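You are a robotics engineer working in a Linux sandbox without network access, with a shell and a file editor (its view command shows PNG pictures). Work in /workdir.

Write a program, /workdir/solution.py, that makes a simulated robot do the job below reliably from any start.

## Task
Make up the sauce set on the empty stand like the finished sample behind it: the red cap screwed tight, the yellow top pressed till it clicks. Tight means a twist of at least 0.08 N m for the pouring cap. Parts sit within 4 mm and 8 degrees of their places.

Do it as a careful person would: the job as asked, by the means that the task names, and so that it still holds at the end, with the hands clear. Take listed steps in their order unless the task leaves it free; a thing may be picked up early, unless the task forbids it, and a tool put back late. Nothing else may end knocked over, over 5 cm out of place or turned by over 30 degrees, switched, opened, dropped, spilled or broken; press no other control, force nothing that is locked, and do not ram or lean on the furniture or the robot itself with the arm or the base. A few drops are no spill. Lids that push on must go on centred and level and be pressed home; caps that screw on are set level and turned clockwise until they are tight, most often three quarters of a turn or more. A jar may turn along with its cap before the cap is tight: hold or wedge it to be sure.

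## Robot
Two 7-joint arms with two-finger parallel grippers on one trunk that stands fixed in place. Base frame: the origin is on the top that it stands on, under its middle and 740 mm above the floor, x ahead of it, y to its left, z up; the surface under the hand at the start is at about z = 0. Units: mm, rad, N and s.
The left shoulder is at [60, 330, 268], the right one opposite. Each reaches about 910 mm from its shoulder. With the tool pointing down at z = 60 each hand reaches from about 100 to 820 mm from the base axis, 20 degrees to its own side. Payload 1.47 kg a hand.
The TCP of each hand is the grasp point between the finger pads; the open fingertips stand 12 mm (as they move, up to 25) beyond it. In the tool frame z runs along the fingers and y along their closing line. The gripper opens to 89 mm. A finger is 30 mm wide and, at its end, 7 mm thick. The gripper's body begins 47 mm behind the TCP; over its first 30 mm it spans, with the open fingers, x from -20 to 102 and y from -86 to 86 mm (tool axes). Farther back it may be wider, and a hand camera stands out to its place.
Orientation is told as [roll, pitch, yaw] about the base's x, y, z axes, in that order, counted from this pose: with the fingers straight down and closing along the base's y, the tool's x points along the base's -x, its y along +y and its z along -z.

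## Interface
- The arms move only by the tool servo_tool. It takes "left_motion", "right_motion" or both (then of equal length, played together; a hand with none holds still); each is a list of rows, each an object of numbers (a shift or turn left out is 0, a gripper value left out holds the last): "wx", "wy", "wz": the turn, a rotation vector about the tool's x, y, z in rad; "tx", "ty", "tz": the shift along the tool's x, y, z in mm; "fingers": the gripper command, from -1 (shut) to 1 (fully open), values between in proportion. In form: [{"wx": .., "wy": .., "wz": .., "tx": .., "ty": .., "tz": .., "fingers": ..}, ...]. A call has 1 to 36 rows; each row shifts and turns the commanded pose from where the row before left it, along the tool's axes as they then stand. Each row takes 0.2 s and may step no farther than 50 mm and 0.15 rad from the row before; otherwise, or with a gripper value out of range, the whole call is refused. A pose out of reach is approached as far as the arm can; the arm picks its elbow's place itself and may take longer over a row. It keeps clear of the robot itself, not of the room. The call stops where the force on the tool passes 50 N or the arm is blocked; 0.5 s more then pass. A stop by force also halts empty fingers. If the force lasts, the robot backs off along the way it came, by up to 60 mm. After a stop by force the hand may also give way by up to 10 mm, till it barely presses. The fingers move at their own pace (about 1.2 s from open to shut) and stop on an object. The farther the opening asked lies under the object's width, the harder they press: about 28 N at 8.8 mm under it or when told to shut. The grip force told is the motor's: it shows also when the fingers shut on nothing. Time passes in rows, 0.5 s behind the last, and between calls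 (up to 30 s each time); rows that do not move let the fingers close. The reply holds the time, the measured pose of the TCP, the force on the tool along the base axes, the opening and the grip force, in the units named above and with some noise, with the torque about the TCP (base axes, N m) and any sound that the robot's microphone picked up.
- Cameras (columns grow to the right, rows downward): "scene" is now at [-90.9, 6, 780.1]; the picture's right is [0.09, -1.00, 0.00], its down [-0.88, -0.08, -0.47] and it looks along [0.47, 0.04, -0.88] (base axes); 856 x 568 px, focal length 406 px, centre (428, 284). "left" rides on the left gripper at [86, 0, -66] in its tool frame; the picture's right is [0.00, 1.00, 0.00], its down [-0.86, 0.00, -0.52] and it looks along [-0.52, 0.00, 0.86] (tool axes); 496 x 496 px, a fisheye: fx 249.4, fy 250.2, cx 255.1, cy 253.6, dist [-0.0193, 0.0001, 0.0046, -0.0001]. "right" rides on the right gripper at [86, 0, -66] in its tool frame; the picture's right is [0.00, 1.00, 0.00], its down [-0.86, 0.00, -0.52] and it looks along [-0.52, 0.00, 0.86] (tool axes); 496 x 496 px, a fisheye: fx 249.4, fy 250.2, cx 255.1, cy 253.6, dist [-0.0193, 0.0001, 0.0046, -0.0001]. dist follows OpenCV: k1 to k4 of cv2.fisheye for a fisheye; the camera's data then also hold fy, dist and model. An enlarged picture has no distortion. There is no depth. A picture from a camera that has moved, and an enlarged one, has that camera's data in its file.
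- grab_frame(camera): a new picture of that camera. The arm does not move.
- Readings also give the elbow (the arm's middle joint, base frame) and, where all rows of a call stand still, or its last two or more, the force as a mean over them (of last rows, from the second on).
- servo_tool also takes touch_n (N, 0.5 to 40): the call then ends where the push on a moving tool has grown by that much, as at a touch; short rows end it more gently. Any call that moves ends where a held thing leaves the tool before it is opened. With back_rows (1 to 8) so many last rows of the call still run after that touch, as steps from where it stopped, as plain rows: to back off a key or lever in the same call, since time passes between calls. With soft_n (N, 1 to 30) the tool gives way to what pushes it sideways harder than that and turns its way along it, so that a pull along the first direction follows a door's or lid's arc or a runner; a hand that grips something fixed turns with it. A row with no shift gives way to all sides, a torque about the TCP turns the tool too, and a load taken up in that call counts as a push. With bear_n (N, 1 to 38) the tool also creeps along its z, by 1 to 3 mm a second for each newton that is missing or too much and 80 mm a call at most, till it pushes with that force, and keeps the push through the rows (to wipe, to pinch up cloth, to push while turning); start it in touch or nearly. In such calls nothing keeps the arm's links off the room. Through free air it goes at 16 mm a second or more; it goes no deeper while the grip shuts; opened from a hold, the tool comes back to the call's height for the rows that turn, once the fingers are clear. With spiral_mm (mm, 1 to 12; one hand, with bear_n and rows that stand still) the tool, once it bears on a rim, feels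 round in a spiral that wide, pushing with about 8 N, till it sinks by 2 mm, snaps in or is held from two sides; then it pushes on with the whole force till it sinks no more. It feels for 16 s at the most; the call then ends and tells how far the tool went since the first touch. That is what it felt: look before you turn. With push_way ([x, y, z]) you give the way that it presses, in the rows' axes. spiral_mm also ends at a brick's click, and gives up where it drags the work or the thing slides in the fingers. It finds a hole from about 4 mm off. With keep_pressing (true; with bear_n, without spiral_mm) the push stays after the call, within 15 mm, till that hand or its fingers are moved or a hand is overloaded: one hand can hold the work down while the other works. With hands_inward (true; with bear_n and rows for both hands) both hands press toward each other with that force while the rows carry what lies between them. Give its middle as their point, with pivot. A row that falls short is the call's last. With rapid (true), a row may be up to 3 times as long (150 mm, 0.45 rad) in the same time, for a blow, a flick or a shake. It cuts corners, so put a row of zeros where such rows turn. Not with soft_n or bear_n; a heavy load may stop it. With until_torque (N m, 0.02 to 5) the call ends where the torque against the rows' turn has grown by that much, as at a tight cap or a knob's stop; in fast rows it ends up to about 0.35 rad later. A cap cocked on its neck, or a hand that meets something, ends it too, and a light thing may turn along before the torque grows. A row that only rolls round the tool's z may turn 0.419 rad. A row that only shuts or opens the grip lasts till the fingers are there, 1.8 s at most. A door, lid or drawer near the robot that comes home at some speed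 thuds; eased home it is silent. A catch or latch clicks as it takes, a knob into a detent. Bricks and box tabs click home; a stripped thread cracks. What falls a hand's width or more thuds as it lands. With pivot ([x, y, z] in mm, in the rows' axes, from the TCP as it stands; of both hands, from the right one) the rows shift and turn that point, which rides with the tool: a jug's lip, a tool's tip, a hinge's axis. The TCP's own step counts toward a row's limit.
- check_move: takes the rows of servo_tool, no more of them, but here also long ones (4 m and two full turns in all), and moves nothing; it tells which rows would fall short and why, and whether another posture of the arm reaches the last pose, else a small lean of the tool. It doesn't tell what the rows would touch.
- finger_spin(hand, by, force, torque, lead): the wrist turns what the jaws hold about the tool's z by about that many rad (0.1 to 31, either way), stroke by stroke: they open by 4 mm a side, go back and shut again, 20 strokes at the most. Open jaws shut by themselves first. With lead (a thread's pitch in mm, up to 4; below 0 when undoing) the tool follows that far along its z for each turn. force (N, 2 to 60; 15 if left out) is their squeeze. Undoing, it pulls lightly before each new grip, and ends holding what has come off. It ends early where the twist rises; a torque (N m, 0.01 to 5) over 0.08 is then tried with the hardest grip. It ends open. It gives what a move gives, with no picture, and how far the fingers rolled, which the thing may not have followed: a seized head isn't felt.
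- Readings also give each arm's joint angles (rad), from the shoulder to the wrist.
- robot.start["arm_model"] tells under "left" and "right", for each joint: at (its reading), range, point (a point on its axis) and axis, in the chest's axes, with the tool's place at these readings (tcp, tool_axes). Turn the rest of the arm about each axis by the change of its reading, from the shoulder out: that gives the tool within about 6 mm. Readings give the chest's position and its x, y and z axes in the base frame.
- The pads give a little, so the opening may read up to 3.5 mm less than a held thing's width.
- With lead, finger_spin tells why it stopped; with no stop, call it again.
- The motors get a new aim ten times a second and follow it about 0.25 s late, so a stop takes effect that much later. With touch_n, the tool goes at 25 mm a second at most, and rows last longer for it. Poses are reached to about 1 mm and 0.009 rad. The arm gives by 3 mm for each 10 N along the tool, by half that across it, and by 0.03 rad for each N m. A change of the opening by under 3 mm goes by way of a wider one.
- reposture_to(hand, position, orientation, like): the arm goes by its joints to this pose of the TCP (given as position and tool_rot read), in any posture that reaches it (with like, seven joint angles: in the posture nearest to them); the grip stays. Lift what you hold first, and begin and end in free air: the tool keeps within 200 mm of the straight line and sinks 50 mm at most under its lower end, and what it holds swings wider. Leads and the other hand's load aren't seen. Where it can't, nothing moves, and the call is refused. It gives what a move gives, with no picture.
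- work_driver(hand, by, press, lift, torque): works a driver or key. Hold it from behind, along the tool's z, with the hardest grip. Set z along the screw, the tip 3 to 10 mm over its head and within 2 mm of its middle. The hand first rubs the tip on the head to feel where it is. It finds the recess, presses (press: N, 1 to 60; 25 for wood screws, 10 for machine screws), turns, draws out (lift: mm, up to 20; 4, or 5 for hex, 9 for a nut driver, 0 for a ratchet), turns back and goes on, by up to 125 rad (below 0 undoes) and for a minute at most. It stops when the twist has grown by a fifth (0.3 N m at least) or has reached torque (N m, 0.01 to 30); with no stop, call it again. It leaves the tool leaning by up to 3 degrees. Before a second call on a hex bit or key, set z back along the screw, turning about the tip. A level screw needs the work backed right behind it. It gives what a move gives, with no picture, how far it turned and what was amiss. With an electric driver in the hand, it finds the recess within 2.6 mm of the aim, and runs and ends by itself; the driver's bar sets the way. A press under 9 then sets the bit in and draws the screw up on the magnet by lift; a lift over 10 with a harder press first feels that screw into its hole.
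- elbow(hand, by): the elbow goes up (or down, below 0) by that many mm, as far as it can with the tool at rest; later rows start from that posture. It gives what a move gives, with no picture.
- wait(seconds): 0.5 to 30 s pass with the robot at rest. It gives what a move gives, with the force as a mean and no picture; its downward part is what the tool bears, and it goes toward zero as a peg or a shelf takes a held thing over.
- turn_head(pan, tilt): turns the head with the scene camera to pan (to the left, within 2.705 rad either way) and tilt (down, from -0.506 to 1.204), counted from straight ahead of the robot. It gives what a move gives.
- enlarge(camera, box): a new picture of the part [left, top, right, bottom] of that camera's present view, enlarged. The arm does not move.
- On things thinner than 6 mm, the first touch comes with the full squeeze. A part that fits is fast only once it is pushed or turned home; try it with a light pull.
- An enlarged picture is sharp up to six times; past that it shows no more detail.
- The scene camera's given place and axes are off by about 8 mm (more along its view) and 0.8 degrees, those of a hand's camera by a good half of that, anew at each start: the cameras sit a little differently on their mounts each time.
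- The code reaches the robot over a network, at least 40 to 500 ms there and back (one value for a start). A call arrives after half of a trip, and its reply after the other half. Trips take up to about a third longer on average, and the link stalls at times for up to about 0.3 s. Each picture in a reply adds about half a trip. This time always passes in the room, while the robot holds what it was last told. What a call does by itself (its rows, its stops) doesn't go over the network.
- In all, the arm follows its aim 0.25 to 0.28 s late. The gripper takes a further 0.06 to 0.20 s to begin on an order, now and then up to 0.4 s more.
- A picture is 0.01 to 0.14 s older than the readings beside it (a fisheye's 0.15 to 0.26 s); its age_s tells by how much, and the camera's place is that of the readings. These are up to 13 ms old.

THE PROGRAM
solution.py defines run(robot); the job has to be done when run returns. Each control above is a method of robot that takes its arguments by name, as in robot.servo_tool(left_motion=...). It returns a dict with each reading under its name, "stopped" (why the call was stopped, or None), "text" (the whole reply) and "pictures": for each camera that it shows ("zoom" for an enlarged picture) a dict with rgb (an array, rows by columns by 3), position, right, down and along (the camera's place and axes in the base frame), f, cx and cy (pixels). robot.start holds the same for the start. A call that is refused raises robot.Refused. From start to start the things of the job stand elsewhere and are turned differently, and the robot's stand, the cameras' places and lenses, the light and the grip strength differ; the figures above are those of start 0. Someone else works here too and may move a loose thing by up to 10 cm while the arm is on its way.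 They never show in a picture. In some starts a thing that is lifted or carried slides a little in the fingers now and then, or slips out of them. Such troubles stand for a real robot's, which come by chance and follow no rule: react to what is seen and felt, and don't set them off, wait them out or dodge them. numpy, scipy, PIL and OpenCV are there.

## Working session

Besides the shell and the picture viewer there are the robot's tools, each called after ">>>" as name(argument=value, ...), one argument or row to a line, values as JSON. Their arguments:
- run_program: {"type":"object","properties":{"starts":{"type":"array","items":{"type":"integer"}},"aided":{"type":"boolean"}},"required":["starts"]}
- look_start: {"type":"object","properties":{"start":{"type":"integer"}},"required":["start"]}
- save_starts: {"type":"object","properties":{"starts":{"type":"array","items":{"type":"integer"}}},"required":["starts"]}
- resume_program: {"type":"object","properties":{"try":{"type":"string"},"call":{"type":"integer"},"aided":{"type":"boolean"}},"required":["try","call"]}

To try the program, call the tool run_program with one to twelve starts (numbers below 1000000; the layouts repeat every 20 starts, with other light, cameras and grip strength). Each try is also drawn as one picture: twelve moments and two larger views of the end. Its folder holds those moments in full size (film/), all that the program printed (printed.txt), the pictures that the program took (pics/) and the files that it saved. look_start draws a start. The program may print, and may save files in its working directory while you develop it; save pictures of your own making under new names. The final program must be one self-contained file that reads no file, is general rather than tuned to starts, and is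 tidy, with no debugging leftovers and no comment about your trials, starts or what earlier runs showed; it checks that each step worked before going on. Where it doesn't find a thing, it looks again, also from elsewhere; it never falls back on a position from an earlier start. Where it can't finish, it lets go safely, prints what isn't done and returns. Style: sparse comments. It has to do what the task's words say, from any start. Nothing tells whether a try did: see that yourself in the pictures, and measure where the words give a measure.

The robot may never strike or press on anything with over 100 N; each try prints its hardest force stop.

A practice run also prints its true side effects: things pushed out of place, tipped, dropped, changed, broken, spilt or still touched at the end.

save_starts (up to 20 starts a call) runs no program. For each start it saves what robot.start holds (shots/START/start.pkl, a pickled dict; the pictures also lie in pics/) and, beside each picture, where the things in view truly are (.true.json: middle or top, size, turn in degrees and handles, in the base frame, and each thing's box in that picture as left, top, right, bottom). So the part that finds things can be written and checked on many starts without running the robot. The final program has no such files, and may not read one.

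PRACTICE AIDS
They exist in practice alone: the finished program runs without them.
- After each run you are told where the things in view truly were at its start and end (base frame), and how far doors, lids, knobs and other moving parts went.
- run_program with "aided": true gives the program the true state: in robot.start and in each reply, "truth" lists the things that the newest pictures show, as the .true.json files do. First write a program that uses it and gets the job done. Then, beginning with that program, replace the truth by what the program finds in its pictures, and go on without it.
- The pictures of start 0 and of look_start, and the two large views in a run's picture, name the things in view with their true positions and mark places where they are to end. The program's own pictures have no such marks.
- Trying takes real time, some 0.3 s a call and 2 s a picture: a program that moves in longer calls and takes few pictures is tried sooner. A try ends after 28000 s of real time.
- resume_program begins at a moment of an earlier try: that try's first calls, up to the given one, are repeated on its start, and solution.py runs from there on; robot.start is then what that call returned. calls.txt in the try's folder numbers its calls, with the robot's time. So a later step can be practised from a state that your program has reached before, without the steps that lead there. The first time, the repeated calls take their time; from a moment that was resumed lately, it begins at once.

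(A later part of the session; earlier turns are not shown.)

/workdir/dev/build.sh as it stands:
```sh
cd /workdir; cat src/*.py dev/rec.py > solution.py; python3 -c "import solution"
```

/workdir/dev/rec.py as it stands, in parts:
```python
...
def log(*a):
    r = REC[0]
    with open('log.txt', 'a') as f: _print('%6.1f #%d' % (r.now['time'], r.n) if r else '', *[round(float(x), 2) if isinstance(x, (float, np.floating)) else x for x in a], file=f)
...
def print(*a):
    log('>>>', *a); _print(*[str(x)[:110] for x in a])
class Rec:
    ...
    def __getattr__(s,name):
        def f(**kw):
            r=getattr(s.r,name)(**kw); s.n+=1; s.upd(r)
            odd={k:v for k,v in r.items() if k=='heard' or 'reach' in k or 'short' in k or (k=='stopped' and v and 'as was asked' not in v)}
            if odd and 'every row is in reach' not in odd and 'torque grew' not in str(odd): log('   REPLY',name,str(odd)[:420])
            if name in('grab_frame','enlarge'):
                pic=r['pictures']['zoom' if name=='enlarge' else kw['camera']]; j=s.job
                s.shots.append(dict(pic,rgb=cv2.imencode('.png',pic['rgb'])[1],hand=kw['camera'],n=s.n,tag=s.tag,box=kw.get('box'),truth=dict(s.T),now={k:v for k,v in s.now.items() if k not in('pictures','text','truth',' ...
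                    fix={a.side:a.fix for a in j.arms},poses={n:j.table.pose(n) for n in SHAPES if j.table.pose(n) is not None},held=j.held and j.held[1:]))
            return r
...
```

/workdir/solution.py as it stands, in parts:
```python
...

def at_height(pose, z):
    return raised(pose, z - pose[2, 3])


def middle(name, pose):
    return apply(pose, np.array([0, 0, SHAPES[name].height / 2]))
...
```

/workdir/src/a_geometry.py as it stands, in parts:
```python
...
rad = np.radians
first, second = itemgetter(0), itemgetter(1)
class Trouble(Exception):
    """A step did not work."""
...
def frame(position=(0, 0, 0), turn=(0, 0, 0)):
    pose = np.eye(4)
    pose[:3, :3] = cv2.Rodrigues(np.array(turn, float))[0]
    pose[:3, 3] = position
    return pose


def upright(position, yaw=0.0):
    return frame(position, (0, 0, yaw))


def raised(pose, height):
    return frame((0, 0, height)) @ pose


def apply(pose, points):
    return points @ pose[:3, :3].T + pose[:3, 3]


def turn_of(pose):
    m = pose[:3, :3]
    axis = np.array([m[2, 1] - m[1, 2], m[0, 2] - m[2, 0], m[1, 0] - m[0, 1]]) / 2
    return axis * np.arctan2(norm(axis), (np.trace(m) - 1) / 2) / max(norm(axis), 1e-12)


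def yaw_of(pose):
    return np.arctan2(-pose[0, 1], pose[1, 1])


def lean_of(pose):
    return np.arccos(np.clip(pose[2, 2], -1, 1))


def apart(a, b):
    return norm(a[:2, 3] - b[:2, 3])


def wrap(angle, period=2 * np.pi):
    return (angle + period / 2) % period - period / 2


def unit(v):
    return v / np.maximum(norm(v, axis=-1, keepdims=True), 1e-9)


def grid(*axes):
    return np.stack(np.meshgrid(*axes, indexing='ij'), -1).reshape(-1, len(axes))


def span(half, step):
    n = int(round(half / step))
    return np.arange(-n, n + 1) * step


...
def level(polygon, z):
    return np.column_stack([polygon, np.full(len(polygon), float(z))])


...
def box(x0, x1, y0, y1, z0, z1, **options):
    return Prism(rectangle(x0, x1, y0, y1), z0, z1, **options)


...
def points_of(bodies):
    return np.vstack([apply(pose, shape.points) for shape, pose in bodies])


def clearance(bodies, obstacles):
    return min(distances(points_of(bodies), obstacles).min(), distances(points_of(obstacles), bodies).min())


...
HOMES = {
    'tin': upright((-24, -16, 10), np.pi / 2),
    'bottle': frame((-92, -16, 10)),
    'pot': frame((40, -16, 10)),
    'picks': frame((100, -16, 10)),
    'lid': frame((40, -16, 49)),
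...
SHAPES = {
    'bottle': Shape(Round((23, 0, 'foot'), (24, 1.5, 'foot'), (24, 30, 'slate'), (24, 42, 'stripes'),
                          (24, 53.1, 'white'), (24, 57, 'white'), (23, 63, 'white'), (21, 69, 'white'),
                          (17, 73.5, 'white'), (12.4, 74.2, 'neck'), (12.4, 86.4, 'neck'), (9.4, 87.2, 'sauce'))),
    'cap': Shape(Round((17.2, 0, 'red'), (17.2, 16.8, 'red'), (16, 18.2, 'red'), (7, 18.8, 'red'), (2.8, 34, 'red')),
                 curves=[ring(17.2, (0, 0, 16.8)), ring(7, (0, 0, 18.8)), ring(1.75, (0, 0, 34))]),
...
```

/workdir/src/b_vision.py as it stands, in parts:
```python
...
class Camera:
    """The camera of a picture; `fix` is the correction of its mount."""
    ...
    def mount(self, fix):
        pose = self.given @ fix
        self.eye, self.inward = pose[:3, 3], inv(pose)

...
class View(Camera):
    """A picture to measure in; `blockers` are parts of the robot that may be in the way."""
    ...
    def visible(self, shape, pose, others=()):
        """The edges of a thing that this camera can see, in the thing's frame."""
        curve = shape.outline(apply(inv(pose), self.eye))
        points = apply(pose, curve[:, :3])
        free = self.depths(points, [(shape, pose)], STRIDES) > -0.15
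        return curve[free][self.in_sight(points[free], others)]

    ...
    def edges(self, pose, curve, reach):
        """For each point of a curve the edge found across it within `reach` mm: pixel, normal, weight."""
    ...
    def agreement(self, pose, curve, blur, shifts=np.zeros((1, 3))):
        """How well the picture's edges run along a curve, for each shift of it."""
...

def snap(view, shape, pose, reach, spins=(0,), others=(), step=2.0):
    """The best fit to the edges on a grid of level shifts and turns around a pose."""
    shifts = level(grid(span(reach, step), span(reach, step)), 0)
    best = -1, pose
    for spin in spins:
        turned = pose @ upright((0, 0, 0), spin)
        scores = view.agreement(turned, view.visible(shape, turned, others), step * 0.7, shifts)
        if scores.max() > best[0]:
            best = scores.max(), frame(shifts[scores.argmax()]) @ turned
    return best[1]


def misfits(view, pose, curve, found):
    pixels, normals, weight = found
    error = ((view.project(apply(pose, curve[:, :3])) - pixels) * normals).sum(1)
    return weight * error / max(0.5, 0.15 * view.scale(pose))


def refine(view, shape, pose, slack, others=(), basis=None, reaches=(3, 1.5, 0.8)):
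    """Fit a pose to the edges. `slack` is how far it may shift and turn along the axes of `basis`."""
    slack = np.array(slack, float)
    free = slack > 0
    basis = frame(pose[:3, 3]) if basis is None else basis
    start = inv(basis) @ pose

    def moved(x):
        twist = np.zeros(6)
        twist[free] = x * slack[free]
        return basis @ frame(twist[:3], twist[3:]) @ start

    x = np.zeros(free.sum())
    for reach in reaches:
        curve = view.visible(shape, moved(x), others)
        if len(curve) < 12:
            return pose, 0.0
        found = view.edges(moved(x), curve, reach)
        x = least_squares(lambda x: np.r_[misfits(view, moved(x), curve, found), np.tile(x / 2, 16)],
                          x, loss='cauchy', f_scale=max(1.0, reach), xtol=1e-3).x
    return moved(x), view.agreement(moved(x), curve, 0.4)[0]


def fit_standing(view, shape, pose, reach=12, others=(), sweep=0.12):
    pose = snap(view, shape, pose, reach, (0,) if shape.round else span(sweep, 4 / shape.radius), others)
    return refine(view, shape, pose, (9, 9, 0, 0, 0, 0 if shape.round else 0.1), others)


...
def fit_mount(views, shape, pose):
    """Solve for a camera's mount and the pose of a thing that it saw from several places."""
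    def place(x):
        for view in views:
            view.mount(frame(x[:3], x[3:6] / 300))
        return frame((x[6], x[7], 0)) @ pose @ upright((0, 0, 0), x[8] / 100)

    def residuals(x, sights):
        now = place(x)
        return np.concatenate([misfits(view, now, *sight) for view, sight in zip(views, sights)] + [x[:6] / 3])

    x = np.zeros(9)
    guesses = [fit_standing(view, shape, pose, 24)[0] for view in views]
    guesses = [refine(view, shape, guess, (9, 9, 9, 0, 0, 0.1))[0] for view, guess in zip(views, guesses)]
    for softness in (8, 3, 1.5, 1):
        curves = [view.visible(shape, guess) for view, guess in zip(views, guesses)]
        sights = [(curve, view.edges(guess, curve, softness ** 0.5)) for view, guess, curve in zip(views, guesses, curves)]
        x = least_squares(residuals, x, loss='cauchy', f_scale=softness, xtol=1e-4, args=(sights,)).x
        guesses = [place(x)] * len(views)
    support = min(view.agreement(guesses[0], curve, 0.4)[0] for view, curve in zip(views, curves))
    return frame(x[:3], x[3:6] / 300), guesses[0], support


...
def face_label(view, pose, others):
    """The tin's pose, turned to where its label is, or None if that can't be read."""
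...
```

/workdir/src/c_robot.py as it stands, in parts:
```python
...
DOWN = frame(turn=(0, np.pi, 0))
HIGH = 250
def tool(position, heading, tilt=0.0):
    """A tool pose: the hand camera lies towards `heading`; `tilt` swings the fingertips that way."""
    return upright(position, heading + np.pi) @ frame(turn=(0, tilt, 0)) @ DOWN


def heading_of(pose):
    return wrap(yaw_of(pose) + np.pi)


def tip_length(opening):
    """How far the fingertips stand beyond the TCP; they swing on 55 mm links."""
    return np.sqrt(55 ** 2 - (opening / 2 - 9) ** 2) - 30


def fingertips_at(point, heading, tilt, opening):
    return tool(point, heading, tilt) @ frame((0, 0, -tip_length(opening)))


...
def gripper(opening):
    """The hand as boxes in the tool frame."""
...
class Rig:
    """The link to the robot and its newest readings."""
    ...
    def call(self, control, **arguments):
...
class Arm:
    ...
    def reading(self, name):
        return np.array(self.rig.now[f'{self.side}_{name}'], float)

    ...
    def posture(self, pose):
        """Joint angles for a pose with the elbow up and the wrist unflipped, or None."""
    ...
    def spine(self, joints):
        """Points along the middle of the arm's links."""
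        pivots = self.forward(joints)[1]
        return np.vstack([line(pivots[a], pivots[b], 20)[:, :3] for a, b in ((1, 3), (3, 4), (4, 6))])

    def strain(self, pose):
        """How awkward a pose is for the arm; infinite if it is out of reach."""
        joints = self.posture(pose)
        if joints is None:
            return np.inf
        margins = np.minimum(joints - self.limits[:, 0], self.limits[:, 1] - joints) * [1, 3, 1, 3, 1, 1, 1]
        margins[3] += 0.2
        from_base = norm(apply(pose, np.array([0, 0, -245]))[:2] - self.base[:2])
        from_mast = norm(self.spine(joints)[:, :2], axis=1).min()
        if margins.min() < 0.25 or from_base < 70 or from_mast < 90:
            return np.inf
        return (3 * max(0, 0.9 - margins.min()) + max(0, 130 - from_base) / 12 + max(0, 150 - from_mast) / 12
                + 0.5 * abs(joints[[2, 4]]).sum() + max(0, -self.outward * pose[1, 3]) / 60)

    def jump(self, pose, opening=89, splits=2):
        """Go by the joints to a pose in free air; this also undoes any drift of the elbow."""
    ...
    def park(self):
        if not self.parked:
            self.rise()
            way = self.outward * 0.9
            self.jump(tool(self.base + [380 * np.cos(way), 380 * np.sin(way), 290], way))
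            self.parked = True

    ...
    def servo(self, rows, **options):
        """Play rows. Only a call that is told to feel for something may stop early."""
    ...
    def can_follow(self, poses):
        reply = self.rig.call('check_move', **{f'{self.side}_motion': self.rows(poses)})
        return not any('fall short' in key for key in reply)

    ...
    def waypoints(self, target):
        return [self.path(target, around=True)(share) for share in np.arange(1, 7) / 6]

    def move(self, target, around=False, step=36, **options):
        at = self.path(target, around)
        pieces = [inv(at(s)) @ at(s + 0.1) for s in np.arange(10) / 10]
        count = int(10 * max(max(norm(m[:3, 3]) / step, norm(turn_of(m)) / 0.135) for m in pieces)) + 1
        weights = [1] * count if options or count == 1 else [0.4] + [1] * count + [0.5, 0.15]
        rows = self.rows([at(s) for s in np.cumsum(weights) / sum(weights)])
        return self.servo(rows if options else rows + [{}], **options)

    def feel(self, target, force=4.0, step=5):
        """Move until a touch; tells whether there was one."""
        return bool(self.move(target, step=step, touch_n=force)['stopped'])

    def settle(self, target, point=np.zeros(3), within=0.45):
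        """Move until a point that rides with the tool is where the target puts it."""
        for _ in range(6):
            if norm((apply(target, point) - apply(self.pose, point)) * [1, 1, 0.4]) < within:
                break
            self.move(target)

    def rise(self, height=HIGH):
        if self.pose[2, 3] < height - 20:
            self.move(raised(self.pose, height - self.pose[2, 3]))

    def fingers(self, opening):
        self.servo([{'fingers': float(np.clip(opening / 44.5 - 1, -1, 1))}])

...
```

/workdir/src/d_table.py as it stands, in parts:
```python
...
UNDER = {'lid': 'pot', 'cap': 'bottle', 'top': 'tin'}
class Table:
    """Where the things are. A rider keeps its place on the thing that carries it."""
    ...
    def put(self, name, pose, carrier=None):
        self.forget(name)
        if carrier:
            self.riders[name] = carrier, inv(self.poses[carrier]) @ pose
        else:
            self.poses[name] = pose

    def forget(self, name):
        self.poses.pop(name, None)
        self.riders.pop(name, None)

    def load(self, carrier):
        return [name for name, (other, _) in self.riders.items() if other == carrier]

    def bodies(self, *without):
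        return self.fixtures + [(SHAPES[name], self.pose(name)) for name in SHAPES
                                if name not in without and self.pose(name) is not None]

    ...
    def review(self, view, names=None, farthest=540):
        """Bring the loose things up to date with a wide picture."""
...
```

View /workdir/start0/pics/000_scene.png

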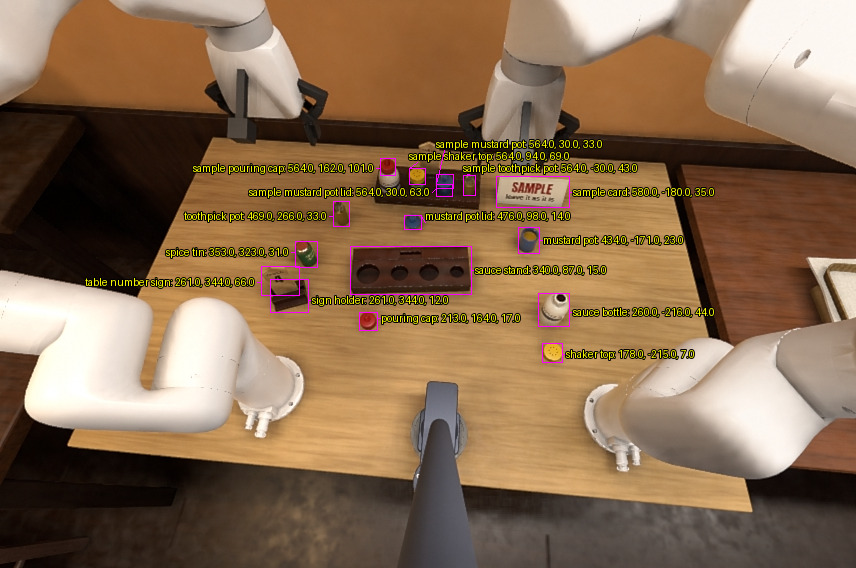

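```bash
cd /workdir && cp -r src dev/src_020 && python3 - <<'E'
import re
def sub(path, old, new, count=1):
    s=open(path).read()
    assert s.count(old)>=1, (path, old)
    open(path,'w').write(s.replace(old,new,count))

V='src/b_vision.py'
sub(V,'''def snap(view, shape, pose, reach, spins=(0,), others=(), step=2.0):
    """The best fit to the edges on a grid of level shifts and turns around a pose."""
    shifts = level(grid(span(reach, step), span(reach, step)), 0)
    best = -1, pose
    for spin in spins:
        turned = pose @ upright((0, 0, 0), spin)
''','''def snap(view, shape, pose, reach, spins=(0,), others=(), plane=None, step=2.0):
    """The best fit to the edges on a grid of shifts and turns around a pose, level or in the x and y of `plane`."""
    plane = frame(pose[:3, 3]) if plane is None else plane
    shifts = grid(span(reach, step), span(reach, step)) @ plane[:3, :2].T
    best = -1, pose
    for spin in spins:
        turned = plane @ upright((0, 0, 0), spin) @ inv(plane) @ pose
''')
sub(V,'''def refine(view, shape, pose, slack, others=(), basis=None, reaches=(3, 1.5, 0.8)):
    """Fit a pose to the edges. `slack` is how far it may shift and turn along the axes of `basis`."""
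''','''def refine(views, shape, pose, slack, others=(), basis=None, reaches=(3, 1.5, 0.8)):
    """Fit a pose to the edges in the views. `slack` is how far it may shift and turn along the axes of `basis`."""
''')
sub(V,'''    x = np.zeros(free.sum())
    for reach in reaches:
        curve = view.visible(shape, moved(x), others)
        if len(curve) < 12:
            return pose, 0.0
        found = view.edges(moved(x), curve, reach)
        x = least_squares(lambda x: np.r_[misfits(view, moved(x), curve, found), np.tile(x / 2, 16)],
                          x, loss='cauchy', f_scale=max(1.0, reach), xtol=1e-3).x
    return moved(x), view.agreement(moved(x), curve, 0.4)[0]
''','''    def residuals(x, sights):
        now = moved(x)
        return np.concatenate([misfits(view, now, *sight) for view, sight in zip(views, sights)] + [x / 2] * 16)

    x = np.zeros(free.sum())
    for reach in reaches:
        curves = [view.visible(shape, moved(x), others) for view in views]
        if min(map(len, curves)) < 12:
            return pose, 0.0
        sights = [(curve, view.edges(moved(x), curve, reach)) for view, curve in zip(views, curves)]
        x = least_squares(residuals, x, loss='cauchy', f_scale=max(1.0, reach), xtol=1e-3, args=(sights,)).x
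    return moved(x), min(view.agreement(moved(x), curve, 0.4)[0] for view, curve in zip(views, curves))
''')
sub(V,"return refine(view, shape, pose, (9, 9, 0, 0, 0, 0 if","return refine([view], shape, pose, (9, 9, 0, 0, 0, 0 if")
sub(V,"guesses = [refine(view, shape, guess,","guesses = [refine([view], shape, guess,")

R='src/c_robot.py'
sub(R,'''        from_base = norm(apply(pose, np.array([0, 0, -245]))[:2] - self.base[:2])
        from_mast = norm(self.spine(joints)[:, :2], axis=1).min()
''','''        wrist = apply(pose, np.array([0, 0, -150]))[:2]
        from_base, from_other = norm(wrist - self.base[:2]), norm(wrist - self.base[:2] * [1, -1])
        from_mast = norm(self.spine(joints)[:, :2], axis=1).min()
''')
sub(R,'''        if margins.min() < 0.25 or from_base < 70 or from_mast < 90:
            return np.inf
        return (3 * max(0, 0.9 - margins.min()) + max(0, 130 - from_base) / 12 + max(0, 150 - from_mast) / 12
                + 0.5 * abs(joints[[2, 4]]).sum() + max(0, -self.outward * pose[1, 3]) / 60)
''','''        if margins.min() < 0.25 or from_base < 110 or from_mast < 90:
            return np.inf
        return (3 * max(0, 0.9 - margins.min()) + max(0, 175 - from_base) / 3 + max(0, 290 - from_other) / 8
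                + max(0, 150 - from_mast) / 12 + 0.5 * abs(joints[[2, 4]]).sum()
                + max(0, -self.outward * pose[1, 3]) / 60)

    def over(self, pose, height=HIGH):
        """A pose at that height over another, but clear of the arm's own shoulder."""
        out = pose[:2, 3] - self.base[:2]
        return frame((*unit(out) * max(0, 200 - norm(out)), height - pose[2, 3])) @ pose
''')
sub(R,'''    def rise(self, height=HIGH):
        if self.pose[2, 3] < height - 20:
            self.move(raised(self.pose, height - self.pose[2, 3]))
''','''    def rise(self, height=HIGH):
        if self.pose[2, 3] < 140:
            self.move(at_height(self.pose, 150))
        if self.pose[2, 3] < height - 20:
            self.move(self.over(self.pose, height))
''')
sub('src/a_geometry.py','''def apply(pose, points):''','''def at_height(pose, z):
    return raised(pose, z - pose[2, 3])


def apply(pose, points):''')
E
cat > src/e_job.py <<'E'


# ---------------------------------------------------------------- the job

NAMES = {'tin': 'spice tin', 'bottle': 'sauce bottle', 'pot': 'mustard pot', 'picks': 'toothpick pot',
         'lid': 'mustard lid', 'cap': 'red cap', 'top': 'yellow top', 'sign': 'table sign', 'stand': 'stand'}
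# Height of the fingertips above the part's foot, and its width there.
GRIPS = {'tin': (25, 36), 'bottle': (25, 48), 'pot': (25, 40), 'picks': (25, 28), 'lid': (14, 14), 'cap': (3, 34),
         'top': (2, 37), 'sign': (82, 6)}
# Heights above its home at which a part's foot meets the rim, and at which it comes to rest.
SEATS = {**dict.fromkeys(HOMES, (20, 0)), 'lid': (7, 0), 'cap': (13, 6), 'top': (9, 2)}
STEPS = 'tin', 'bottle', 'pot', 'picks', 'lid', 'cap', 'screw', 'top', 'click', 'sign'
NEEDS = {**UNDER, 'screw': 'cap', 'click': 'top'}
HEADINGS = np.arange(24) * rad(15)
SPARE, CARRY, PITCH = 18, 150, 3.0


def grasp_of(name, pose, heading, tilt):
    """The tool pose that holds a standing part."""
    height, width = GRIPS[name]
    pad = apply(pose, np.array([0, 0, height + 10 + 15 * abs(np.sin(tilt))]))
    return tool(pad, heading, tilt) @ frame((0, 0, 10 - tip_length(width)))


def gripping(arm, name):
    return -4.5 < arm.opening - GRIPS[name][1] < 3 and arm.reading('grip_force') > 8


def middle(name, pose):
    return apply(pose, np.array([0, 0, SHAPES[name].height / 2]))


def misturn(name, pose, home):
    """How far a part is turned from its home, where that can be seen."""
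    return wrap(yaw_of(pose) - yaw_of(home), np.pi) if name in ('tin', 'sign') else 0.0


class Job:
    def __init__(self, robot):
        self.rig = Rig(robot)
        self.arms = [Arm(self.rig, side) for side in ('left', 'right')]
        self.table = Table(self.arms)
        self.finished, self.given_up, self.tried = set(), set(), []
        self.head = self.held = self.source = None

    # -- looking

    def go_over(self, arm, pose, opening=89):
        """Bring one hand high over a pose, the other out of its way, and look around."""
        for other in self.arms:
            if other is not arm:
                other.park()
        arm.rise()
        arm.jump(arm.over(pose), opening)
        if arm.calibrated:
            self.table.review(arm.look())

    def head_view(self, points):
        return View(self.rig.call('enlarge', camera='scene', box=self.head.box(points))['pictures']['zoom'])

    def look_from_head(self):
        for arm in self.arms:
            arm.park()
        for pan, tilt in ((0, 1.1), (0.25, 0.95), (-0.25, 1.2)):
            self.rig.call('turn_head', pan=pan, tilt=tilt)
            self.rig.call('wait', seconds=0.5)
            self.head = Camera(self.rig.call('grab_frame', camera='scene')['pictures']['scene'])
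            self.table.review(self.head_view(grid([100, 660], [-300, 300], [0, 120])), ('stand', 'sample'), np.inf)
            if 'stand' in self.table.poses:
                return
        raise Trouble('the empty stand is not to be seen')

    def front_view(self, extra):
        """A close picture of the stand from the head, whose camera is set by the stand in it."""
        shape, stand, others = SHAPES['stand'], self.table.poses['stand'], self.table.bodies('stand') + extra
        view = self.head_view(apply(stand, grid([-160, 160], [-75, 75], [0, 110])))
        seen = fit_standing(view, shape, stand, 30, others, 0.03)[0]
        seen, support = refine([view], shape, seen, (20, 20, 20, 0.02, 0.02, 0.02), others)
        log('front', support, (seen - stand)[:3, 3], np.degrees(turn_of(seen @ inv(stand))))
        if support < 0.4:
            raise Trouble('the head does not see the stand')
        view.mount(inv(view.given) @ stand @ inv(seen) @ view.given)
        return view

    def calibrate(self, arm):
        """Find how the hand's camera really sits, from several views of the stand."""
        stand = self.table.poses['stand']
        bearing, close, wide = arm.bearing(stand), [], []
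        for offset, turn in (((0, 0, HIGH), 0), ((10, 50, 175), 1.9), ((-20, -50, 175), 0.2), ((30, 0, 215), -1.9)):
            pose = tool(stand[:3, 3] + offset, bearing + turn)
            arm.move(pose, around=True) if close else self.go_over(arm, pose)
            wide.append(arm.look())
            close.append(arm.look(middle('stand', stand), 140))
        fix, stand, support = fit_mount(close, SHAPES['stand'], stand)
        if support < 0.55 or norm(fix[:3, 3]) > 25:
            self.table.forget('stand')
            raise Trouble(f'the {arm.side} camera could not be set by the stand')
        arm.fix, arm.calibrated, self.table.poses['stand'] = fix, True, stand
        for view in wide[::-1]:
            view.mount(fix)
            self.table.review(view)

    def search(self):
        """Look from more and more places until nothing is missing."""
        for x, y, heading in ((300, 330, 0.5), (210, 100, 0.3), (430, 180, -0.6), (230, 200, -2.0), (330, 440, 1.8)):
            for arm in self.arms:
                if self.table.missing():
                    self.go_over(arm, tool((x, y * arm.outward, HIGH), heading * arm.outward))

    def get_ready(self, step):
        for arm in self.arms:
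            if not arm.calibrated:
                if 'stand' not in self.table.poses:
                    self.look_from_head()
                self.calibrate(arm)
        missing = set(self.table.missing())
        if missing - self.given_up or missing & {'stand', 'holder' if step == 'sign' else step}:
            self.search()
            self.given_up = set(self.table.missing())
        for name in ('stand', step):
            if name in SHAPES and self.table.pose(name) is None:
                raise Trouble(f'the {NAMES[name]} is not to be seen')

    def measure(self, views, name, slack=(4, 4, 0, 0, 0, 0), extra=(), heights=None):
        """Fit a thing closely where it is believed to be, or at one of several heights there."""
        shape, pose, others = SHAPES[name], self.table.pose(name), self.table.bodies(name) + list(extra)
        if name not in self.table.riders:
            pose = snap(views[0], shape, pose, 8, others=others)
        starts = [at_height(pose, z) for z in heights] if heights else [pose]
        pose, support = max((refine(views, shape, start, slack, others) for start in starts), key=second)
        log('measure', name, support, pose[:3, 3] - self.table.pose(name)[:3, 3], turn_of(pose @ inv(self.table.pose(name))))
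        if support < 0.4:
            raise Trouble(f'the {NAMES[name]} is not where it was')
        return pose

    def measure_stand(self, view, extra=()):
        self.table.poses['stand'] = self.measure([view], 'stand', (2, 2, 0, 0, 0, 0.01), extra)

    def labelled(self, view, name, pose):
        """A part's pose, for the tin turned to where its label is."""
        faced = face_label(view, pose, self.table.bodies(name)) if name == 'tin' else None
        if name == 'tin': log('label', faced is not None, faced is not None and np.degrees(yaw_of(faced)))
        return pose if faced is None else faced

    def look_at(self, arm, name):
        """Take a close look at a part that is to be picked."""
        table, shape = self.table, SHAPES[name]
        view = arm.look(middle(name, table.pose(name)), max(45, 0.7 * shape.height))
        if table.carrier(name) == 'holder':
            holder = fit_standing(view, SHAPES['signpost'], table.poses['holder'], 8, table.bodies('holder', name))[0]
            table.poses['holder'] = holder
        pose = self.measure([view], name, (4, 4, 0, 0, 0, 0) if shape.round else (1, 1, 0, 0.01, 0.01, 0.03))
        table.put(name, self.labelled(view, name, pose), table.carrier(name))
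        return table.pose(name)

    # -- planning

    def cost(self, arm, pose, opening, obstacles):
        """How awkward and how cramped it is to come down to a pose; what was tried before costs more."""
        cost = arm.strain(pose) + 0.5 * arm.strain(arm.over(pose))
        if cost == np.inf:
            return cost
        hand = [(gripper(opening), pose)]
        gap = min(clearance(hand, obstacles), clearance([(gripper(opening), raised(pose, 50))], self.table.fixtures))
        if gap < 2 or points_of(hand)[:, 2].min() < 0:
            return np.inf
        return cost + 30 / gap + sum(1 + 3 * (norm(turn_of(inv(tried) @ pose)) < 0.3)
                                     for other, tried in self.tried if other is arm and apart(pose, tried) < 40)

    def best_drop(self, arm, name, hold):
        """The cheapest tool pose that has a part at its home, as (cost, pose)."""
        home = raised(self.table.home(name), SEATS[name][1])
        drops = [home @ upright((0, 0, 0), turn) @ inv(hold)
                 for turn in ((0, np.pi) if name in ('tin', 'sign') else HEADINGS)]
        obstacles = self.table.bodies(name, 'stand', UNDER.get(name))
        return min(((self.cost(arm, drop, GRIPS[name][1] + 12, obstacles), drop) for drop in drops), key=first)

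    def best_grasp(self, name):
        pose, obstacles = self.table.pose(name), self.table.bodies(name)
        headings = HEADINGS if SHAPES[name].round else yaw_of(pose) + np.array([0, np.pi])
        best = np.inf, None, None
        for tilt in sorted(span(0.75 if SHAPES[name].round else 1.1, 0.24), key=abs):
            for arm in self.arms:
                grasps = [grasp_of(name, pose, heading, tilt) for heading in headings if 6 * abs(tilt) < best[0]]
                costs = [self.cost(arm, grasp, GRIPS[name][1] + SPARE, obstacles) + 6 * abs(tilt) for grasp in grasps]
                for cost, grasp in sorted(zip(costs, grasps), key=first)[:8 if name == 'tin' else 2]:
                    if cost < best[0]:
                        best = min(best, (cost + self.best_drop(arm, name, inv(grasp) @ pose)[0], arm, grasp), key=first)
        log('grasp', name, best[0], best[1] and (best[1].side, np.degrees(heading_of(best[2])), lean_of(best[2] @ DOWN)))
        if best[0] == np.inf:
            raise Trouble(f'there is no room to grip the {NAMES[name]}')
        return best[1:]

    # -- picking and placing

    def pick(self, name):
        table, (height, width) = self.table, GRIPS[name]
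        arm, grasp = self.best_grasp(name)
        planned = table.pose(name)
        hold = inv(grasp) @ planned

        def aim(pose):
            """The planned grasp, moved along with the part."""
            if pose is None or 'stand' not in table.poses:
                raise Trouble(f'the {NAMES[name]} or the stand is gone from its place')
            turn = 0 if SHAPES[name].round else wrap(yaw_of(pose) - yaw_of(planned), np.pi)
            pad = np.array([0, 0, height + 10])
            moved = upright(apply(pose, pad), turn) @ frame(-apply(planned, pad)) @ grasp
            if apart(pose, planned) > 25 or self.cost(arm, moved, width + SPARE, table.bodies(name)) == np.inf:
                raise Trouble(f'the {NAMES[name]} or a thing beside it has moved')
            return moved

        self.tried.append((arm, grasp))
        self.go_over(arm, grasp, width + SPARE)
        target, above = aim(table.pose(name)), SHAPES[name].height - height + 22
        drop = self.best_drop(arm, name, hold)[1]
        hover = raised(target, max(above, 150 - target[2, 3]))
        if not arm.can_follow([hover, target, hover, *arm.waypoints(arm.over(drop)), drop]):
            raise Trouble(f'the {arm.side} arm cannot take the {NAMES[name]} that way')
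        arm.move(hover)
        table.review(arm.look())
        aim(table.pose(name))
        target = aim(self.look_at(arm, name))
        if self.best_drop(arm, name, inv(target) @ table.pose(name))[0] == np.inf:
            raise Trouble(f'the {NAMES[name]} could not be set down from that grip')
        for lift in (above, 0):
            if arm.feel(raised(target, lift), 3):
                raise Trouble(f'the hand touched something on its way to the {NAMES[name]}')
            target = aim(self.look_at(arm, name))
            arm.settle(raised(target, lift), within=0.8)
        arm.fingers(width - 12)
        log('gripped', name, arm.opening, arm.reading('grip_force'))
        if not gripping(arm, name):
            raise Trouble(f'the {NAMES[name]} is not between the fingers')
        self.source = self.look_at(arm, name), table.carrier(name)
        self.held, table.in_hand = (arm, name, inv(arm.pose) @ table.pose(name)), name
        table.forget(name)
        arm.move(raised(arm.pose, 25), step=12)

    def check_hold(self, view):
        """Measure how the part lies in the fingers: it may have slid down or swung."""
        arm, name, hold = self.held
        shape, others, was = SHAPES[name], self.table.bodies(), arm.pose @ hold
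        if not gripping(arm, name):
            raise Trouble(f'the {NAMES[name]} has slipped out of the fingers')
        axes = upright(arm.pose[:3, 3], yaw_of(arm.pose))
        slides = np.arange(-3, shape.height - GRIPS[name][0], 3)
        pose, support = max((refine([view], shape, raised(was, -slide), (0, 0.5, 2, 0, 0, 0), others, axes, (2, 0.8))
                             for slide in slides), key=second)
        starts = [axes @ frame(turn=(0, swing, 0)) @ inv(axes) @ pose for swing in span(0.24 * (support < 0.55), 0.12)]
        swung, better = max((refine([view], shape, start, (2, 0.5, 2, 0.01, 0.1, 0), others, axes)
                             for start in starts), key=second)
        log('hold', name, support, (pose - was)[:3, 3], better, (swung - was)[:3, 3], np.degrees(turn_of(swung @ inv(was))))
        if better > support + 0.08:
            pose, support = swung, better
        if support < 0.4:
            raise Trouble(f'the {NAMES[name]} lies oddly in the fingers')
        self.held = arm, name, inv(arm.pose) @ self.labelled(view, name, pose)
        return pose

    def check_sign(self, view):
        """The hand sees the sign only edge on, so the head helps to measure how it lies in the fingers."""
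        arm, name, hold = self.held
        shape, others, was = SHAPES[name], self.table.bodies() + [arm.hand()], arm.pose @ hold
        front = self.front_view([arm.hand(), (shape, was)])
        face = was @ frame((0, 0, 20), (np.pi / 2, 0, 0))
        start = snap(front, shape, was, 16, span(0.15, 0.05), others, face)
        pose, support = max((refine([view, front], shape, guess, (4, 4, 1, 0.005, 0.01, 0.05), others, face)
                             for guess in (was, start)), key=second)
        log('sign', support, (start - was)[:3, 3], (pose - was)[:3, 3], np.degrees(turn_of(pose @ inv(was))))
        if support < 0.4:
            raise Trouble('the table sign lies oddly in the fingers')
        self.held = arm, name, inv(arm.pose) @ pose

    def carry(self, target):
        arm, name, hold = self.held
        lift = CARRY - (arm.pose @ hold)[2, 3]
        if lift > 0:
            arm.move(arm.over(arm.pose, arm.pose[2, 3] + lift))
        arm.move(raised(target, CARRY - (target @ hold)[2, 3]), around=True)

    def lower(self, goal, depth, look=lambda: None):
        """Bring the held part `depth` down into the place that `goal` gives, in hops; tells whether it went in."""
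        arm, name, _ = self.held

        def seat(lift):
            return raised(goal(), lift) @ inv(self.held[2])

        arm.feel(seat(depth + 12), 3)
        for hop in range(12):
            look()
            nudge = frame(0.6 * max(0, hop - 1) ** 0.5 * np.array([np.cos(2.4 * hop), np.sin(2.4 * hop), 0]))
            if arm.pose[2, 3] < seat(depth + 3)[2, 3]:
                arm.move(at_height(arm.pose, seat(depth + 4)[2, 3]))
            arm.settle(nudge @ seat(depth + 3), self.held[2][:3, 3])
            touched = arm.feel(nudge @ seat(-6), 3, step=1.2)
            short = (arm.pose @ self.held[2] - goal())[2, 3]
            log('down', name, touched, short, arm.reading('contact_force'), (arm.pose @ self.held[2] - goal())[:2, 3])
            if touched and -5 < short < 0.32 * depth:
                return True
            arm.move(raised(arm.pose, depth + 12 - short), step=12)
        return False

    def place(self):
        table, (arm, name, hold) = self.table, self.held
        (rim, rest), size = SEATS[name], max(50, 0.8 * SHAPES[name].height)
        cost, drop = self.best_drop(arm, name, hold)
        if cost == np.inf:
            raise Trouble(f'there is no room to set the {NAMES[name]} down')
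        self.carry(drop)
        wide = arm.look()
        wide.blockers.append((SHAPES[name], self.check_hold(arm.look(middle(name, arm.pose @ hold), size))))
        table.review(wide, ('stand',))
        if 'stand' not in table.poses or apart(table.home(name), drop @ hold) > 15:
            raise Trouble('the stand has moved')
        turn = yaw_of(drop @ hold) - yaw_of(table.home(name))
        turn = turn - wrap(turn, np.pi) if name in ('tin', 'sign') else turn

        def goal():
            return raised(table.home(name), rest) @ upright((0, 0, 0), turn)

        def look():
            view = arm.look(middle(name, raised(table.home(name), rim + 4)), max(70, size))
            part = [(SHAPES[name], self.check_hold(view))]
            self.measure_stand(view, part)
            if name in UNDER:
                table.put(UNDER[name], self.measure([view], UNDER[name], (1, 1, 0, 0, 0, 0), part), 'stand')
            if name == 'sign':
                self.check_sign(view)

        if not self.lower(goal, rim - rest, look):
            raise Trouble(f'the {NAMES[name]} does not go in')
        table.put(name, goal(), 'stand')
        self.let_go()
        self.inspect(arm, name)

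    def let_go(self):
        arm, name, _ = self.held
        arm.fingers(GRIPS[name][1] + 12)
        self.held = self.table.in_hand = None
        arm.move(raised(arm.pose, SHAPES[name].height - GRIPS[name][0] + 25), step=20)

    def inspect(self, arm, name):
        """See that a part sits in its place; if it doesn't, it counts as loose again."""
        table = self.table
        views = [arm.look(middle(name, table.pose(name)), 80)]
        self.measure_stand(views[0])
        if name == 'sign':
            views.append(self.front_view([arm.hand()]))
        believed, slack = table.pose(name), (2, 2, 1, 0, 0, 0) if SHAPES[name].round else (1, 1, 1, 0.03, 0.03, 0.03)
        try:
            pose = self.labelled(views[0], name, self.measure(views, name, slack, [arm.hand()]))
        except Trouble:
            table.forget(name)
            raise
        home = table.home(name)
        log('inspect', name, pose[:3, 3] - home[:3, 3], np.degrees(misturn(name, pose, home)), np.degrees(lean_of(pose)))
        if (apart(pose, home) > 3 or abs(pose[2, 3] - believed[2, 3]) > 3 or lean_of(pose) > rad(7)
                or abs(misturn(name, pose, home)) > rad(5)):
            table.put(name, pose)
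            raise Trouble(f'the {NAMES[name]} does not sit right')
        table.put(name, at_height(pose, believed[2, 3]), 'stand')

    # -- the cap and the top

    def best_hold(self):
        """The hand that holds the bottle and its pose, the other hand and its poses through one stroke."""
        foot, width = self.table.pose('bottle')[:3, 3], GRIPS['bottle'][1]
        turns, obstacles = np.arange(48) * rad(7.5), self.table.bodies('bottle', 'cap')
        twists = [fingertips_at(foot + [0, 0, 82], turn, 0, 34) for turn in turns]
        holds = [fingertips_at(foot + [0, 0, 41], turn, -1.03, width) @ frame((0, 0, 3)) for turn in turns]
        gaps = np.array([min(clearance([(gripper(44), raised(twist, z))], [(gripper(width), holds[0])])
                             for z in (0, 30, 70)) for twist in twists])
        best = np.inf, None
        for holder, turner in (self.arms, self.arms[::-1]):
            costs = np.array([self.cost(turner, twist, 44, obstacles) for twist in twists])
            if costs.min() == np.inf:
                continue
            links = turner.spine(turner.posture(twists[costs.argmin()]))
            for i in range(0, 48, 2):
                cost, room = self.cost(holder, holds[i], width + SPARE, obstacles), np.roll(gaps, i)
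                if cost >= best[0]:
                    continue
                between = norm(holder.spine(holder.posture(holds[i]))[:, None] - links, axis=2).min()
                for start, length in grid(np.arange(48), np.arange(5, 16)) if between > 135 else ():
                    stroke = (start - np.arange(length + 1)) % 48
                    if room[stroke].min() > 4:
                        total = cost + costs[stroke].max() + 25 / room[stroke].min() + 50 / length + 600 / between
                        best = min(best, (total, (holder, holds[i], turner, [twists[k] for k in stroke])), key=first)
        if best[1] is None:
            raise Trouble('there is no room to hold the bottle')
        log('hold plan', best[0], best[1][0].side, np.degrees(heading_of(best[1][1])), lean_of(best[1][1] @ DOWN), np.degrees([heading_of(best[1][3][0]), heading_of(best[1][3][-1])]))
        return best[1]

    def screw(self):
        table, width = self.table, GRIPS['bottle'][1]
        holder, hold, turner, stroke = self.best_hold()
        planned = table.pose('bottle')

        def follow(name):
            shift = (table.pose(name) - planned)[:3, 3] * [1, 1, 0] if 'stand' in table.poses else np.inf
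            if norm(shift) > 10:
                raise Trouble('the stand has moved')
            return frame(shift)

        def look_at_cap():
            view = turner.look(middle('cap', table.pose('cap')), 45)
            heights = [HOMES['cap'][2, 3] + z for z in (0, 3, 6)]
            table.put('cap', self.measure([view], 'cap', (2, 2, 2, 0, 0, 0), [holder.hand()], heights), 'stand')
            return table.pose('cap')[2, 3] - HOMES['cap'][2, 3]

        self.tried += [(holder, hold), (turner, stroke[0])]
        self.go_over(holder, hold, width + SPARE)
        if not holder.can_follow([follow('bottle') @ hold]):
            raise Trouble(f'the {holder.side} arm cannot reach the bottle that way')
        holder.move(raised(follow('bottle') @ hold, 95))
        view = holder.look(middle('bottle', planned), 90)
        self.measure_stand(view)
        table.put('bottle', self.measure([view], 'bottle'), 'stand')
        holder.settle(raised(follow('bottle') @ hold, 80), within=0.8)
        if holder.feel(follow('bottle') @ hold, 3):
            raise Trouble('the hand touched something on its way to the bottle')
        holder.settle(follow('bottle') @ hold)
        holder.fingers(width - 12)
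        log('holding', holder.opening, holder.reading('contact_force'))
        if not gripping(holder, 'bottle'):
            raise Trouble('the bottle is not between the fingers')
        turner.jump(at_height(stroke[len(stroke) // 2], HIGH + 30), 44)
        turner.move(raised(follow('bottle') @ stroke[0], 45))
        look_at_cap()
        start = follow('cap') @ stroke[0]
        turner.settle(raised(start, 25))
        if turner.feel(start, 3):
            raise Trouble('the hand touched something on its way to the cap')
        tight = self.twist(turner, start, (len(stroke) - 1) * rad(7.5))
        turner.move(raised(turner.pose, 45), step=20)
        gap = look_at_cap()
        log('cap', tight, gap)
        self.withdraw()
        if not tight or gap > 2:
            raise Trouble('the red cap is not tight')

    def twist(self, arm, start, angle):
        """Turn the cap clockwise, stroke by stroke, until it has resisted twice; tells whether it did."""
        stiff = 0
        for _ in range(int(7 * np.pi / angle)):
            step = min(0.025, angle / 20) if stiff else angle / np.ceil(angle / 0.1)
            rows = [{'wz': step, 'tz': PITCH * step / (2 * np.pi)}] * (20 if stiff else round(angle / step))
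            arm.settle(start, within=0.6)
            arm.fingers(GRIPS['cap'][1] - 8)
            stopped = arm.servo(rows, until_torque=0.22)['stopped']
            stiff = stiff + 1 if stopped or abs(arm.reading('torque')[2]) > 0.12 else 0
            log('stroke', arm.opening, arm.reading('grip_force'), arm.reading('torque'), arm.reading('contact_force'), np.degrees(heading_of(arm.pose)), bool(stopped))
            arm.fingers(44)
            if stiff == 2:
                return True
            arm.servo([{'wz': -wrap(heading_of(start) - heading_of(arm.pose)) / 6}] * 6)
        return False

    def click(self):
        table = self.table
        top = table.pose('top')
        crown, obstacles = top[:3, 3] + [0, 0, SHAPES['top'].height], table.bodies('top', 'tin')
        cost, arm, press = min(((self.cost(arm, pose, 0, obstacles), arm, pose) for arm in self.arms for pose in
                                (fingertips_at(crown, heading, 0, 0) for heading in HEADINGS)), key=first)
        if cost == np.inf:
            raise Trouble('there is no room to press the yellow top')
        self.tried.append((arm, press))
        self.go_over(arm, press, 40)
        if 'stand' not in table.poses or apart(top, table.pose('top')) > 10:
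            raise Trouble('the stand has moved')
        arm.move(raised(press, 50))
        view = arm.look(crown, 70)
        self.measure_stand(view)
        press = frame((self.measure([view], 'top', (2, 2, 2, 0, 0, 0)) - top)[:3, 3] * [1, 1, 0]) @ press
        arm.fingers(0)
        arm.settle(raised(press, 6))
        for force, depth in ((2, 5), (14, 9), (14, 14)):
            if depth < 14 or 'snap' not in self.rig.sounds:
                arm.feel(raised(press, -depth), force, step=1)
                log('press', arm.pose[:3, 3] - press[:3, 3], arm.reading('contact_force'), self.rig.sounds)
        arm.move(raised(press, 50), step=15)
        arm.fingers(40)
        view = arm.look(crown, 70)
        self.measure_stand(view)
        table.put('top', self.measure([view], 'top', (2, 2, 2, 0, 0, 0)), 'stand')
        log('top', (table.pose('top') - table.home('top'))[:3, 3])
        if 'snap' not in self.rig.sounds:
            raise Trouble('the yellow top has not clicked')

    # -- the whole

    def done(self, step):
        return step in self.finished or step in self.table.load('stand')

    def do(self, step):
        self.get_ready(step)
        if step in HOMES:
            self.pick(step)
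            self.place()
        else:
            getattr(self, step)()
            self.finished.add(step)
        self.tried = []

    def withdraw(self):
        """Open the hands and park them, the upper one first."""
        for arm in sorted(self.arms, key=lambda arm: -arm.pose[2, 3]):
            if arm.reading('grip_force') > 5:
                arm.fingers(arm.opening + 14)
            arm.park()

    def put_back(self):
        """Set the held part down where it came from, or failing that where the hand is."""
        (arm, name, hold), (source, carrier) = self.held, self.source
        try:
            self.carry(source @ inv(hold))
            if self.lower(lambda: source, 20):
                self.table.put(name, source, carrier)
        finally:
            if self.table.pose(name) is None:
                arm.feel(raised(arm.pose, -4 - (arm.pose @ hold)[2, 3]), 3, step=4)
            self.let_go()

    def recover(self):
        """After trouble: put back what is held, look what has changed and get out of the way."""
        if self.held and gripping(*self.held[:2]):
            self.put_back()
        self.held = self.table.in_hand = None
        busy = [arm for arm in self.arms if not arm.parked]
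        if len(busy) == 1 and busy[0].calibrated:
            if busy[0].reading('grip_force') > 5:
                busy[0].fingers(busy[0].opening + 14)
            busy[0].rise()
            self.table.review(busy[0].look())
        self.withdraw()

    def attempt(self, action, *arguments):
        """Carry out an action; tells whether the robot is free to go on."""
        for _ in range(4):
            try:
                action(*arguments)
                return True
            except Trouble as trouble:
                print(f'Trouble: {trouble}.')
                action, arguments = self.recover, ()
        return False

    def work(self):
        for step in 2 * STEPS:
            for _ in range(5):
                if not self.done(step) and (step not in NEEDS or self.done(NEEDS[step])):
                    log('STEP', step, self.rig.now['time'])
                    if not self.attempt(self.do, step):
                        return
        self.attempt(self.withdraw)


def run(robot):
    job = Job(robot)
    job.work()
    left = [step for step in STEPS if not job.done(step)]
    print('Not done: ' + ', '.join(left) if left else 'The sauce set is made up.')
E
python3 - <<'E'
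s=open('/workdir/src/d_table.py').read()
s=s.replace('''    def load(self, carrier):
        return [name for name, (other, _) in self.riders.items() if other == carrier]
''','''    def carrier(self, name):
        return self.riders.get(name, (None,))[0]

    def load(self, carrier):
        return [name for name in self.riders if self.carrier(name) == carrier]
''')
open('/workdir/src/d_table.py','w').write(s)
s=open('/workdir/dev/rec.py').read()
s=s.replace("rgb=cv2.imencode('.png',pic['rgb'])[1]","rgb=cv2.imencode('.jpg',pic['rgb'],[cv2.IMWRITE_JPEG_QUALITY,96,cv2.IMWRITE_JPEG_SAMPLING_FACTOR,cv2.IMWRITE_JPEG_SAMPLING_FACTOR_444])[1]")
open('/workdir/dev/rec.py','w').write(s)
E
export OMP_NUM_THREADS=1 OPENBLAS_NUM_THREADS=1; sh dev/build.sh; python3 -c "
import cv2;print(cv2.IMWRITE_JPEG_SAMPLING_FACTOR_444)"; (python3 dev/t15.py 0 10 > dev/p1.txt 2>&1 & python3 dev/t15.py 10 20 > dev/p2.txt 2>&1; wait); cat dev/p1.txt dev/p2.txt | grep -v "^      " | awk '/=====/{printf "\n%s ",$2; next} /grasp/{gsub(/[(),\x27]/,""); printf "%s:%.0f%s/%.1f ",$2,$3,substr($4,1,1),$6; next} /hold plan/{printf "H:%.0f%s ",$3,substr($4,1,1); next} {printf "%s ",$0}'
```

```text
1118481

017_start21 tin:2l/0.0 bottle:5r/0.0 pot:4r/0.0 picks:4l/0.0 lid:2l/0.0 cap:4l/0.0 H:22l top:4r/0.0 sign:4l/0.0 
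017_start22 tin:2l/0.0 bottle:6r/0.2 pot:3r/0.0 picks:2r/0.0 lid:2r/0.0 cap:4l/0.2 H:20l top:6r/0.2 sign:4l/0.0 
017_start23 tin:3l/0.0 bottle:7r/0.5 pot:2r/0.0 picks:3r/0.0 lid:4l/0.0 cap:3l/0.0 H:19l top:2r/0.0 sign:5l/0.0 
017_start24 tin:2r/0.0 bottle:2r/0.0 pot:5r/0.2 picks:6r/0.0 lid:5r/0.2 cap:2l/0.0 H:19l top:3r/0.0 sign:7l/0.2 
017_start25 tin:7l/0.2 bottle:8r/0.5 pot:2r/0.0 picks:3l/0.0 lid:3l/0.0 cap:7r/0.5 H:21r top:2r/0.0 sign:5l/0.0 
017_start26 tin:5l/0.5 bottle:4r/0.0 pot:6r/0.5 picks:3r/0.0 lid:4r/0.2 cap:3l/0.0 H:20l top:2r/0.0 sign:3l/0.0 
017_start27 tin:2l/0.0 bottle:8r/0.0 pot:2r/0.0 picks:4l/0.0 lid:3l/0.0 cap:3l/0.0 H:21l top:4r/0.0 sign:4l/0.0 
017_start28 tin:2l/0.0 bottle:5l/0.0 pot:6l/0.2 picks:3r/0.0 lid:3l/0.0 cap:6l/0.2 H:23r top:5r/0.0 sign:10l/1.0 
017_start29 tin:3l/0.2 bottle:3l/0.0 pot:3r/0.0 picks:6r/0.5 lid:4l/0.0 cap:3l/0.0 H:20l top:2r/0.0 sign:3l/0.0 
017_start30 tin:2l/0.0 bottle:2l/0.0 pot:6r/0.5 picks:2r/0.0 lid:3l/0.0 cap:4l/0.2 H:22l top:3r/0.0 sign:3l/0.0 
018_start31 tin:3l/0.0 bottle:6r/0.2 pot:5r/0.2 picks:3r/0.0 lid:4l/0.0 cap:2l/0.0 H:19l top:3r/0.0 sign:3l/0.0 
018_start32 tin:3r/0.2 bottle:6r/0.5 pot:2r/0.0 picks:5l/0.0 lid:8l/0.5 cap:2l/0.0 H:19l top:5r/0.2 sign:4l/0.0 
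018_start33 tin:2r/0.0 bottle:3r/0.0 pot:3r/0.0 picks:2r/0.0 lid:4l/0.0 cap:3l/0.0 H:20l top:5r/0.2 sign:4l/0.0 
018_start34 tin:5l/0.5 bottle:8r/0.2 pot:2l/0.0 picks:2r/0.0 lid:2l/0.0 cap:2l/0.0 H:24r top:6r/0.2 sign:3l/0.0 
018_start35 tin:3l/0.0 bottle:2r/0.0 pot:2r/0.0 picks:4r/0.0 lid:2r/0.0 cap:2l/0.0 H:18l top:6r/0.2 sign:5l/0.0 
018_start36 tin:2l/0.0 bottle:4l/0.0 pot:2l/0.0 picks:10r/0.2 lid:2l/0.0 cap:3l/0.0 H:22l top:4r/0.0 sign:3l/0.0 
018_start37 tin:5l/0.5 bottle:7r/0.0 pot:3l/0.0 picks:2r/0.0 lid:2l/0.0 cap:3l/0.2 H:22l top:6r/0.2 sign:3l/0.0 
018_start38 tin:4l/0.2 bottle:6r/0.2 pot:2r/0.0 picks:8r/0.2 lid:3l/0.0 cap:4l/0.2 H:20l top:3r/0.0 sign:4l/0.0 
018_start39 tin:2r/0.0 bottle:2r/0.0 pot:2r/0.0 picks:4r/0.0 lid:6l/0.0 cap:3l/0.0 H:19l top:6r/0.2 sign:4l/0.0 
018_start40 tin:2l/0.0 bottle:7r/0.0 pot:3r/0.0 picks:2l/0.0 lid:3l/0.0 cap:4l/0.0 H:23l top:8r/0.2 sign:4l/0.0 
```

```bash
cd /workdir && sh dev/build.sh && echo "STEPS=('sign',)" >> solution.py
```

```text
(no output)
```

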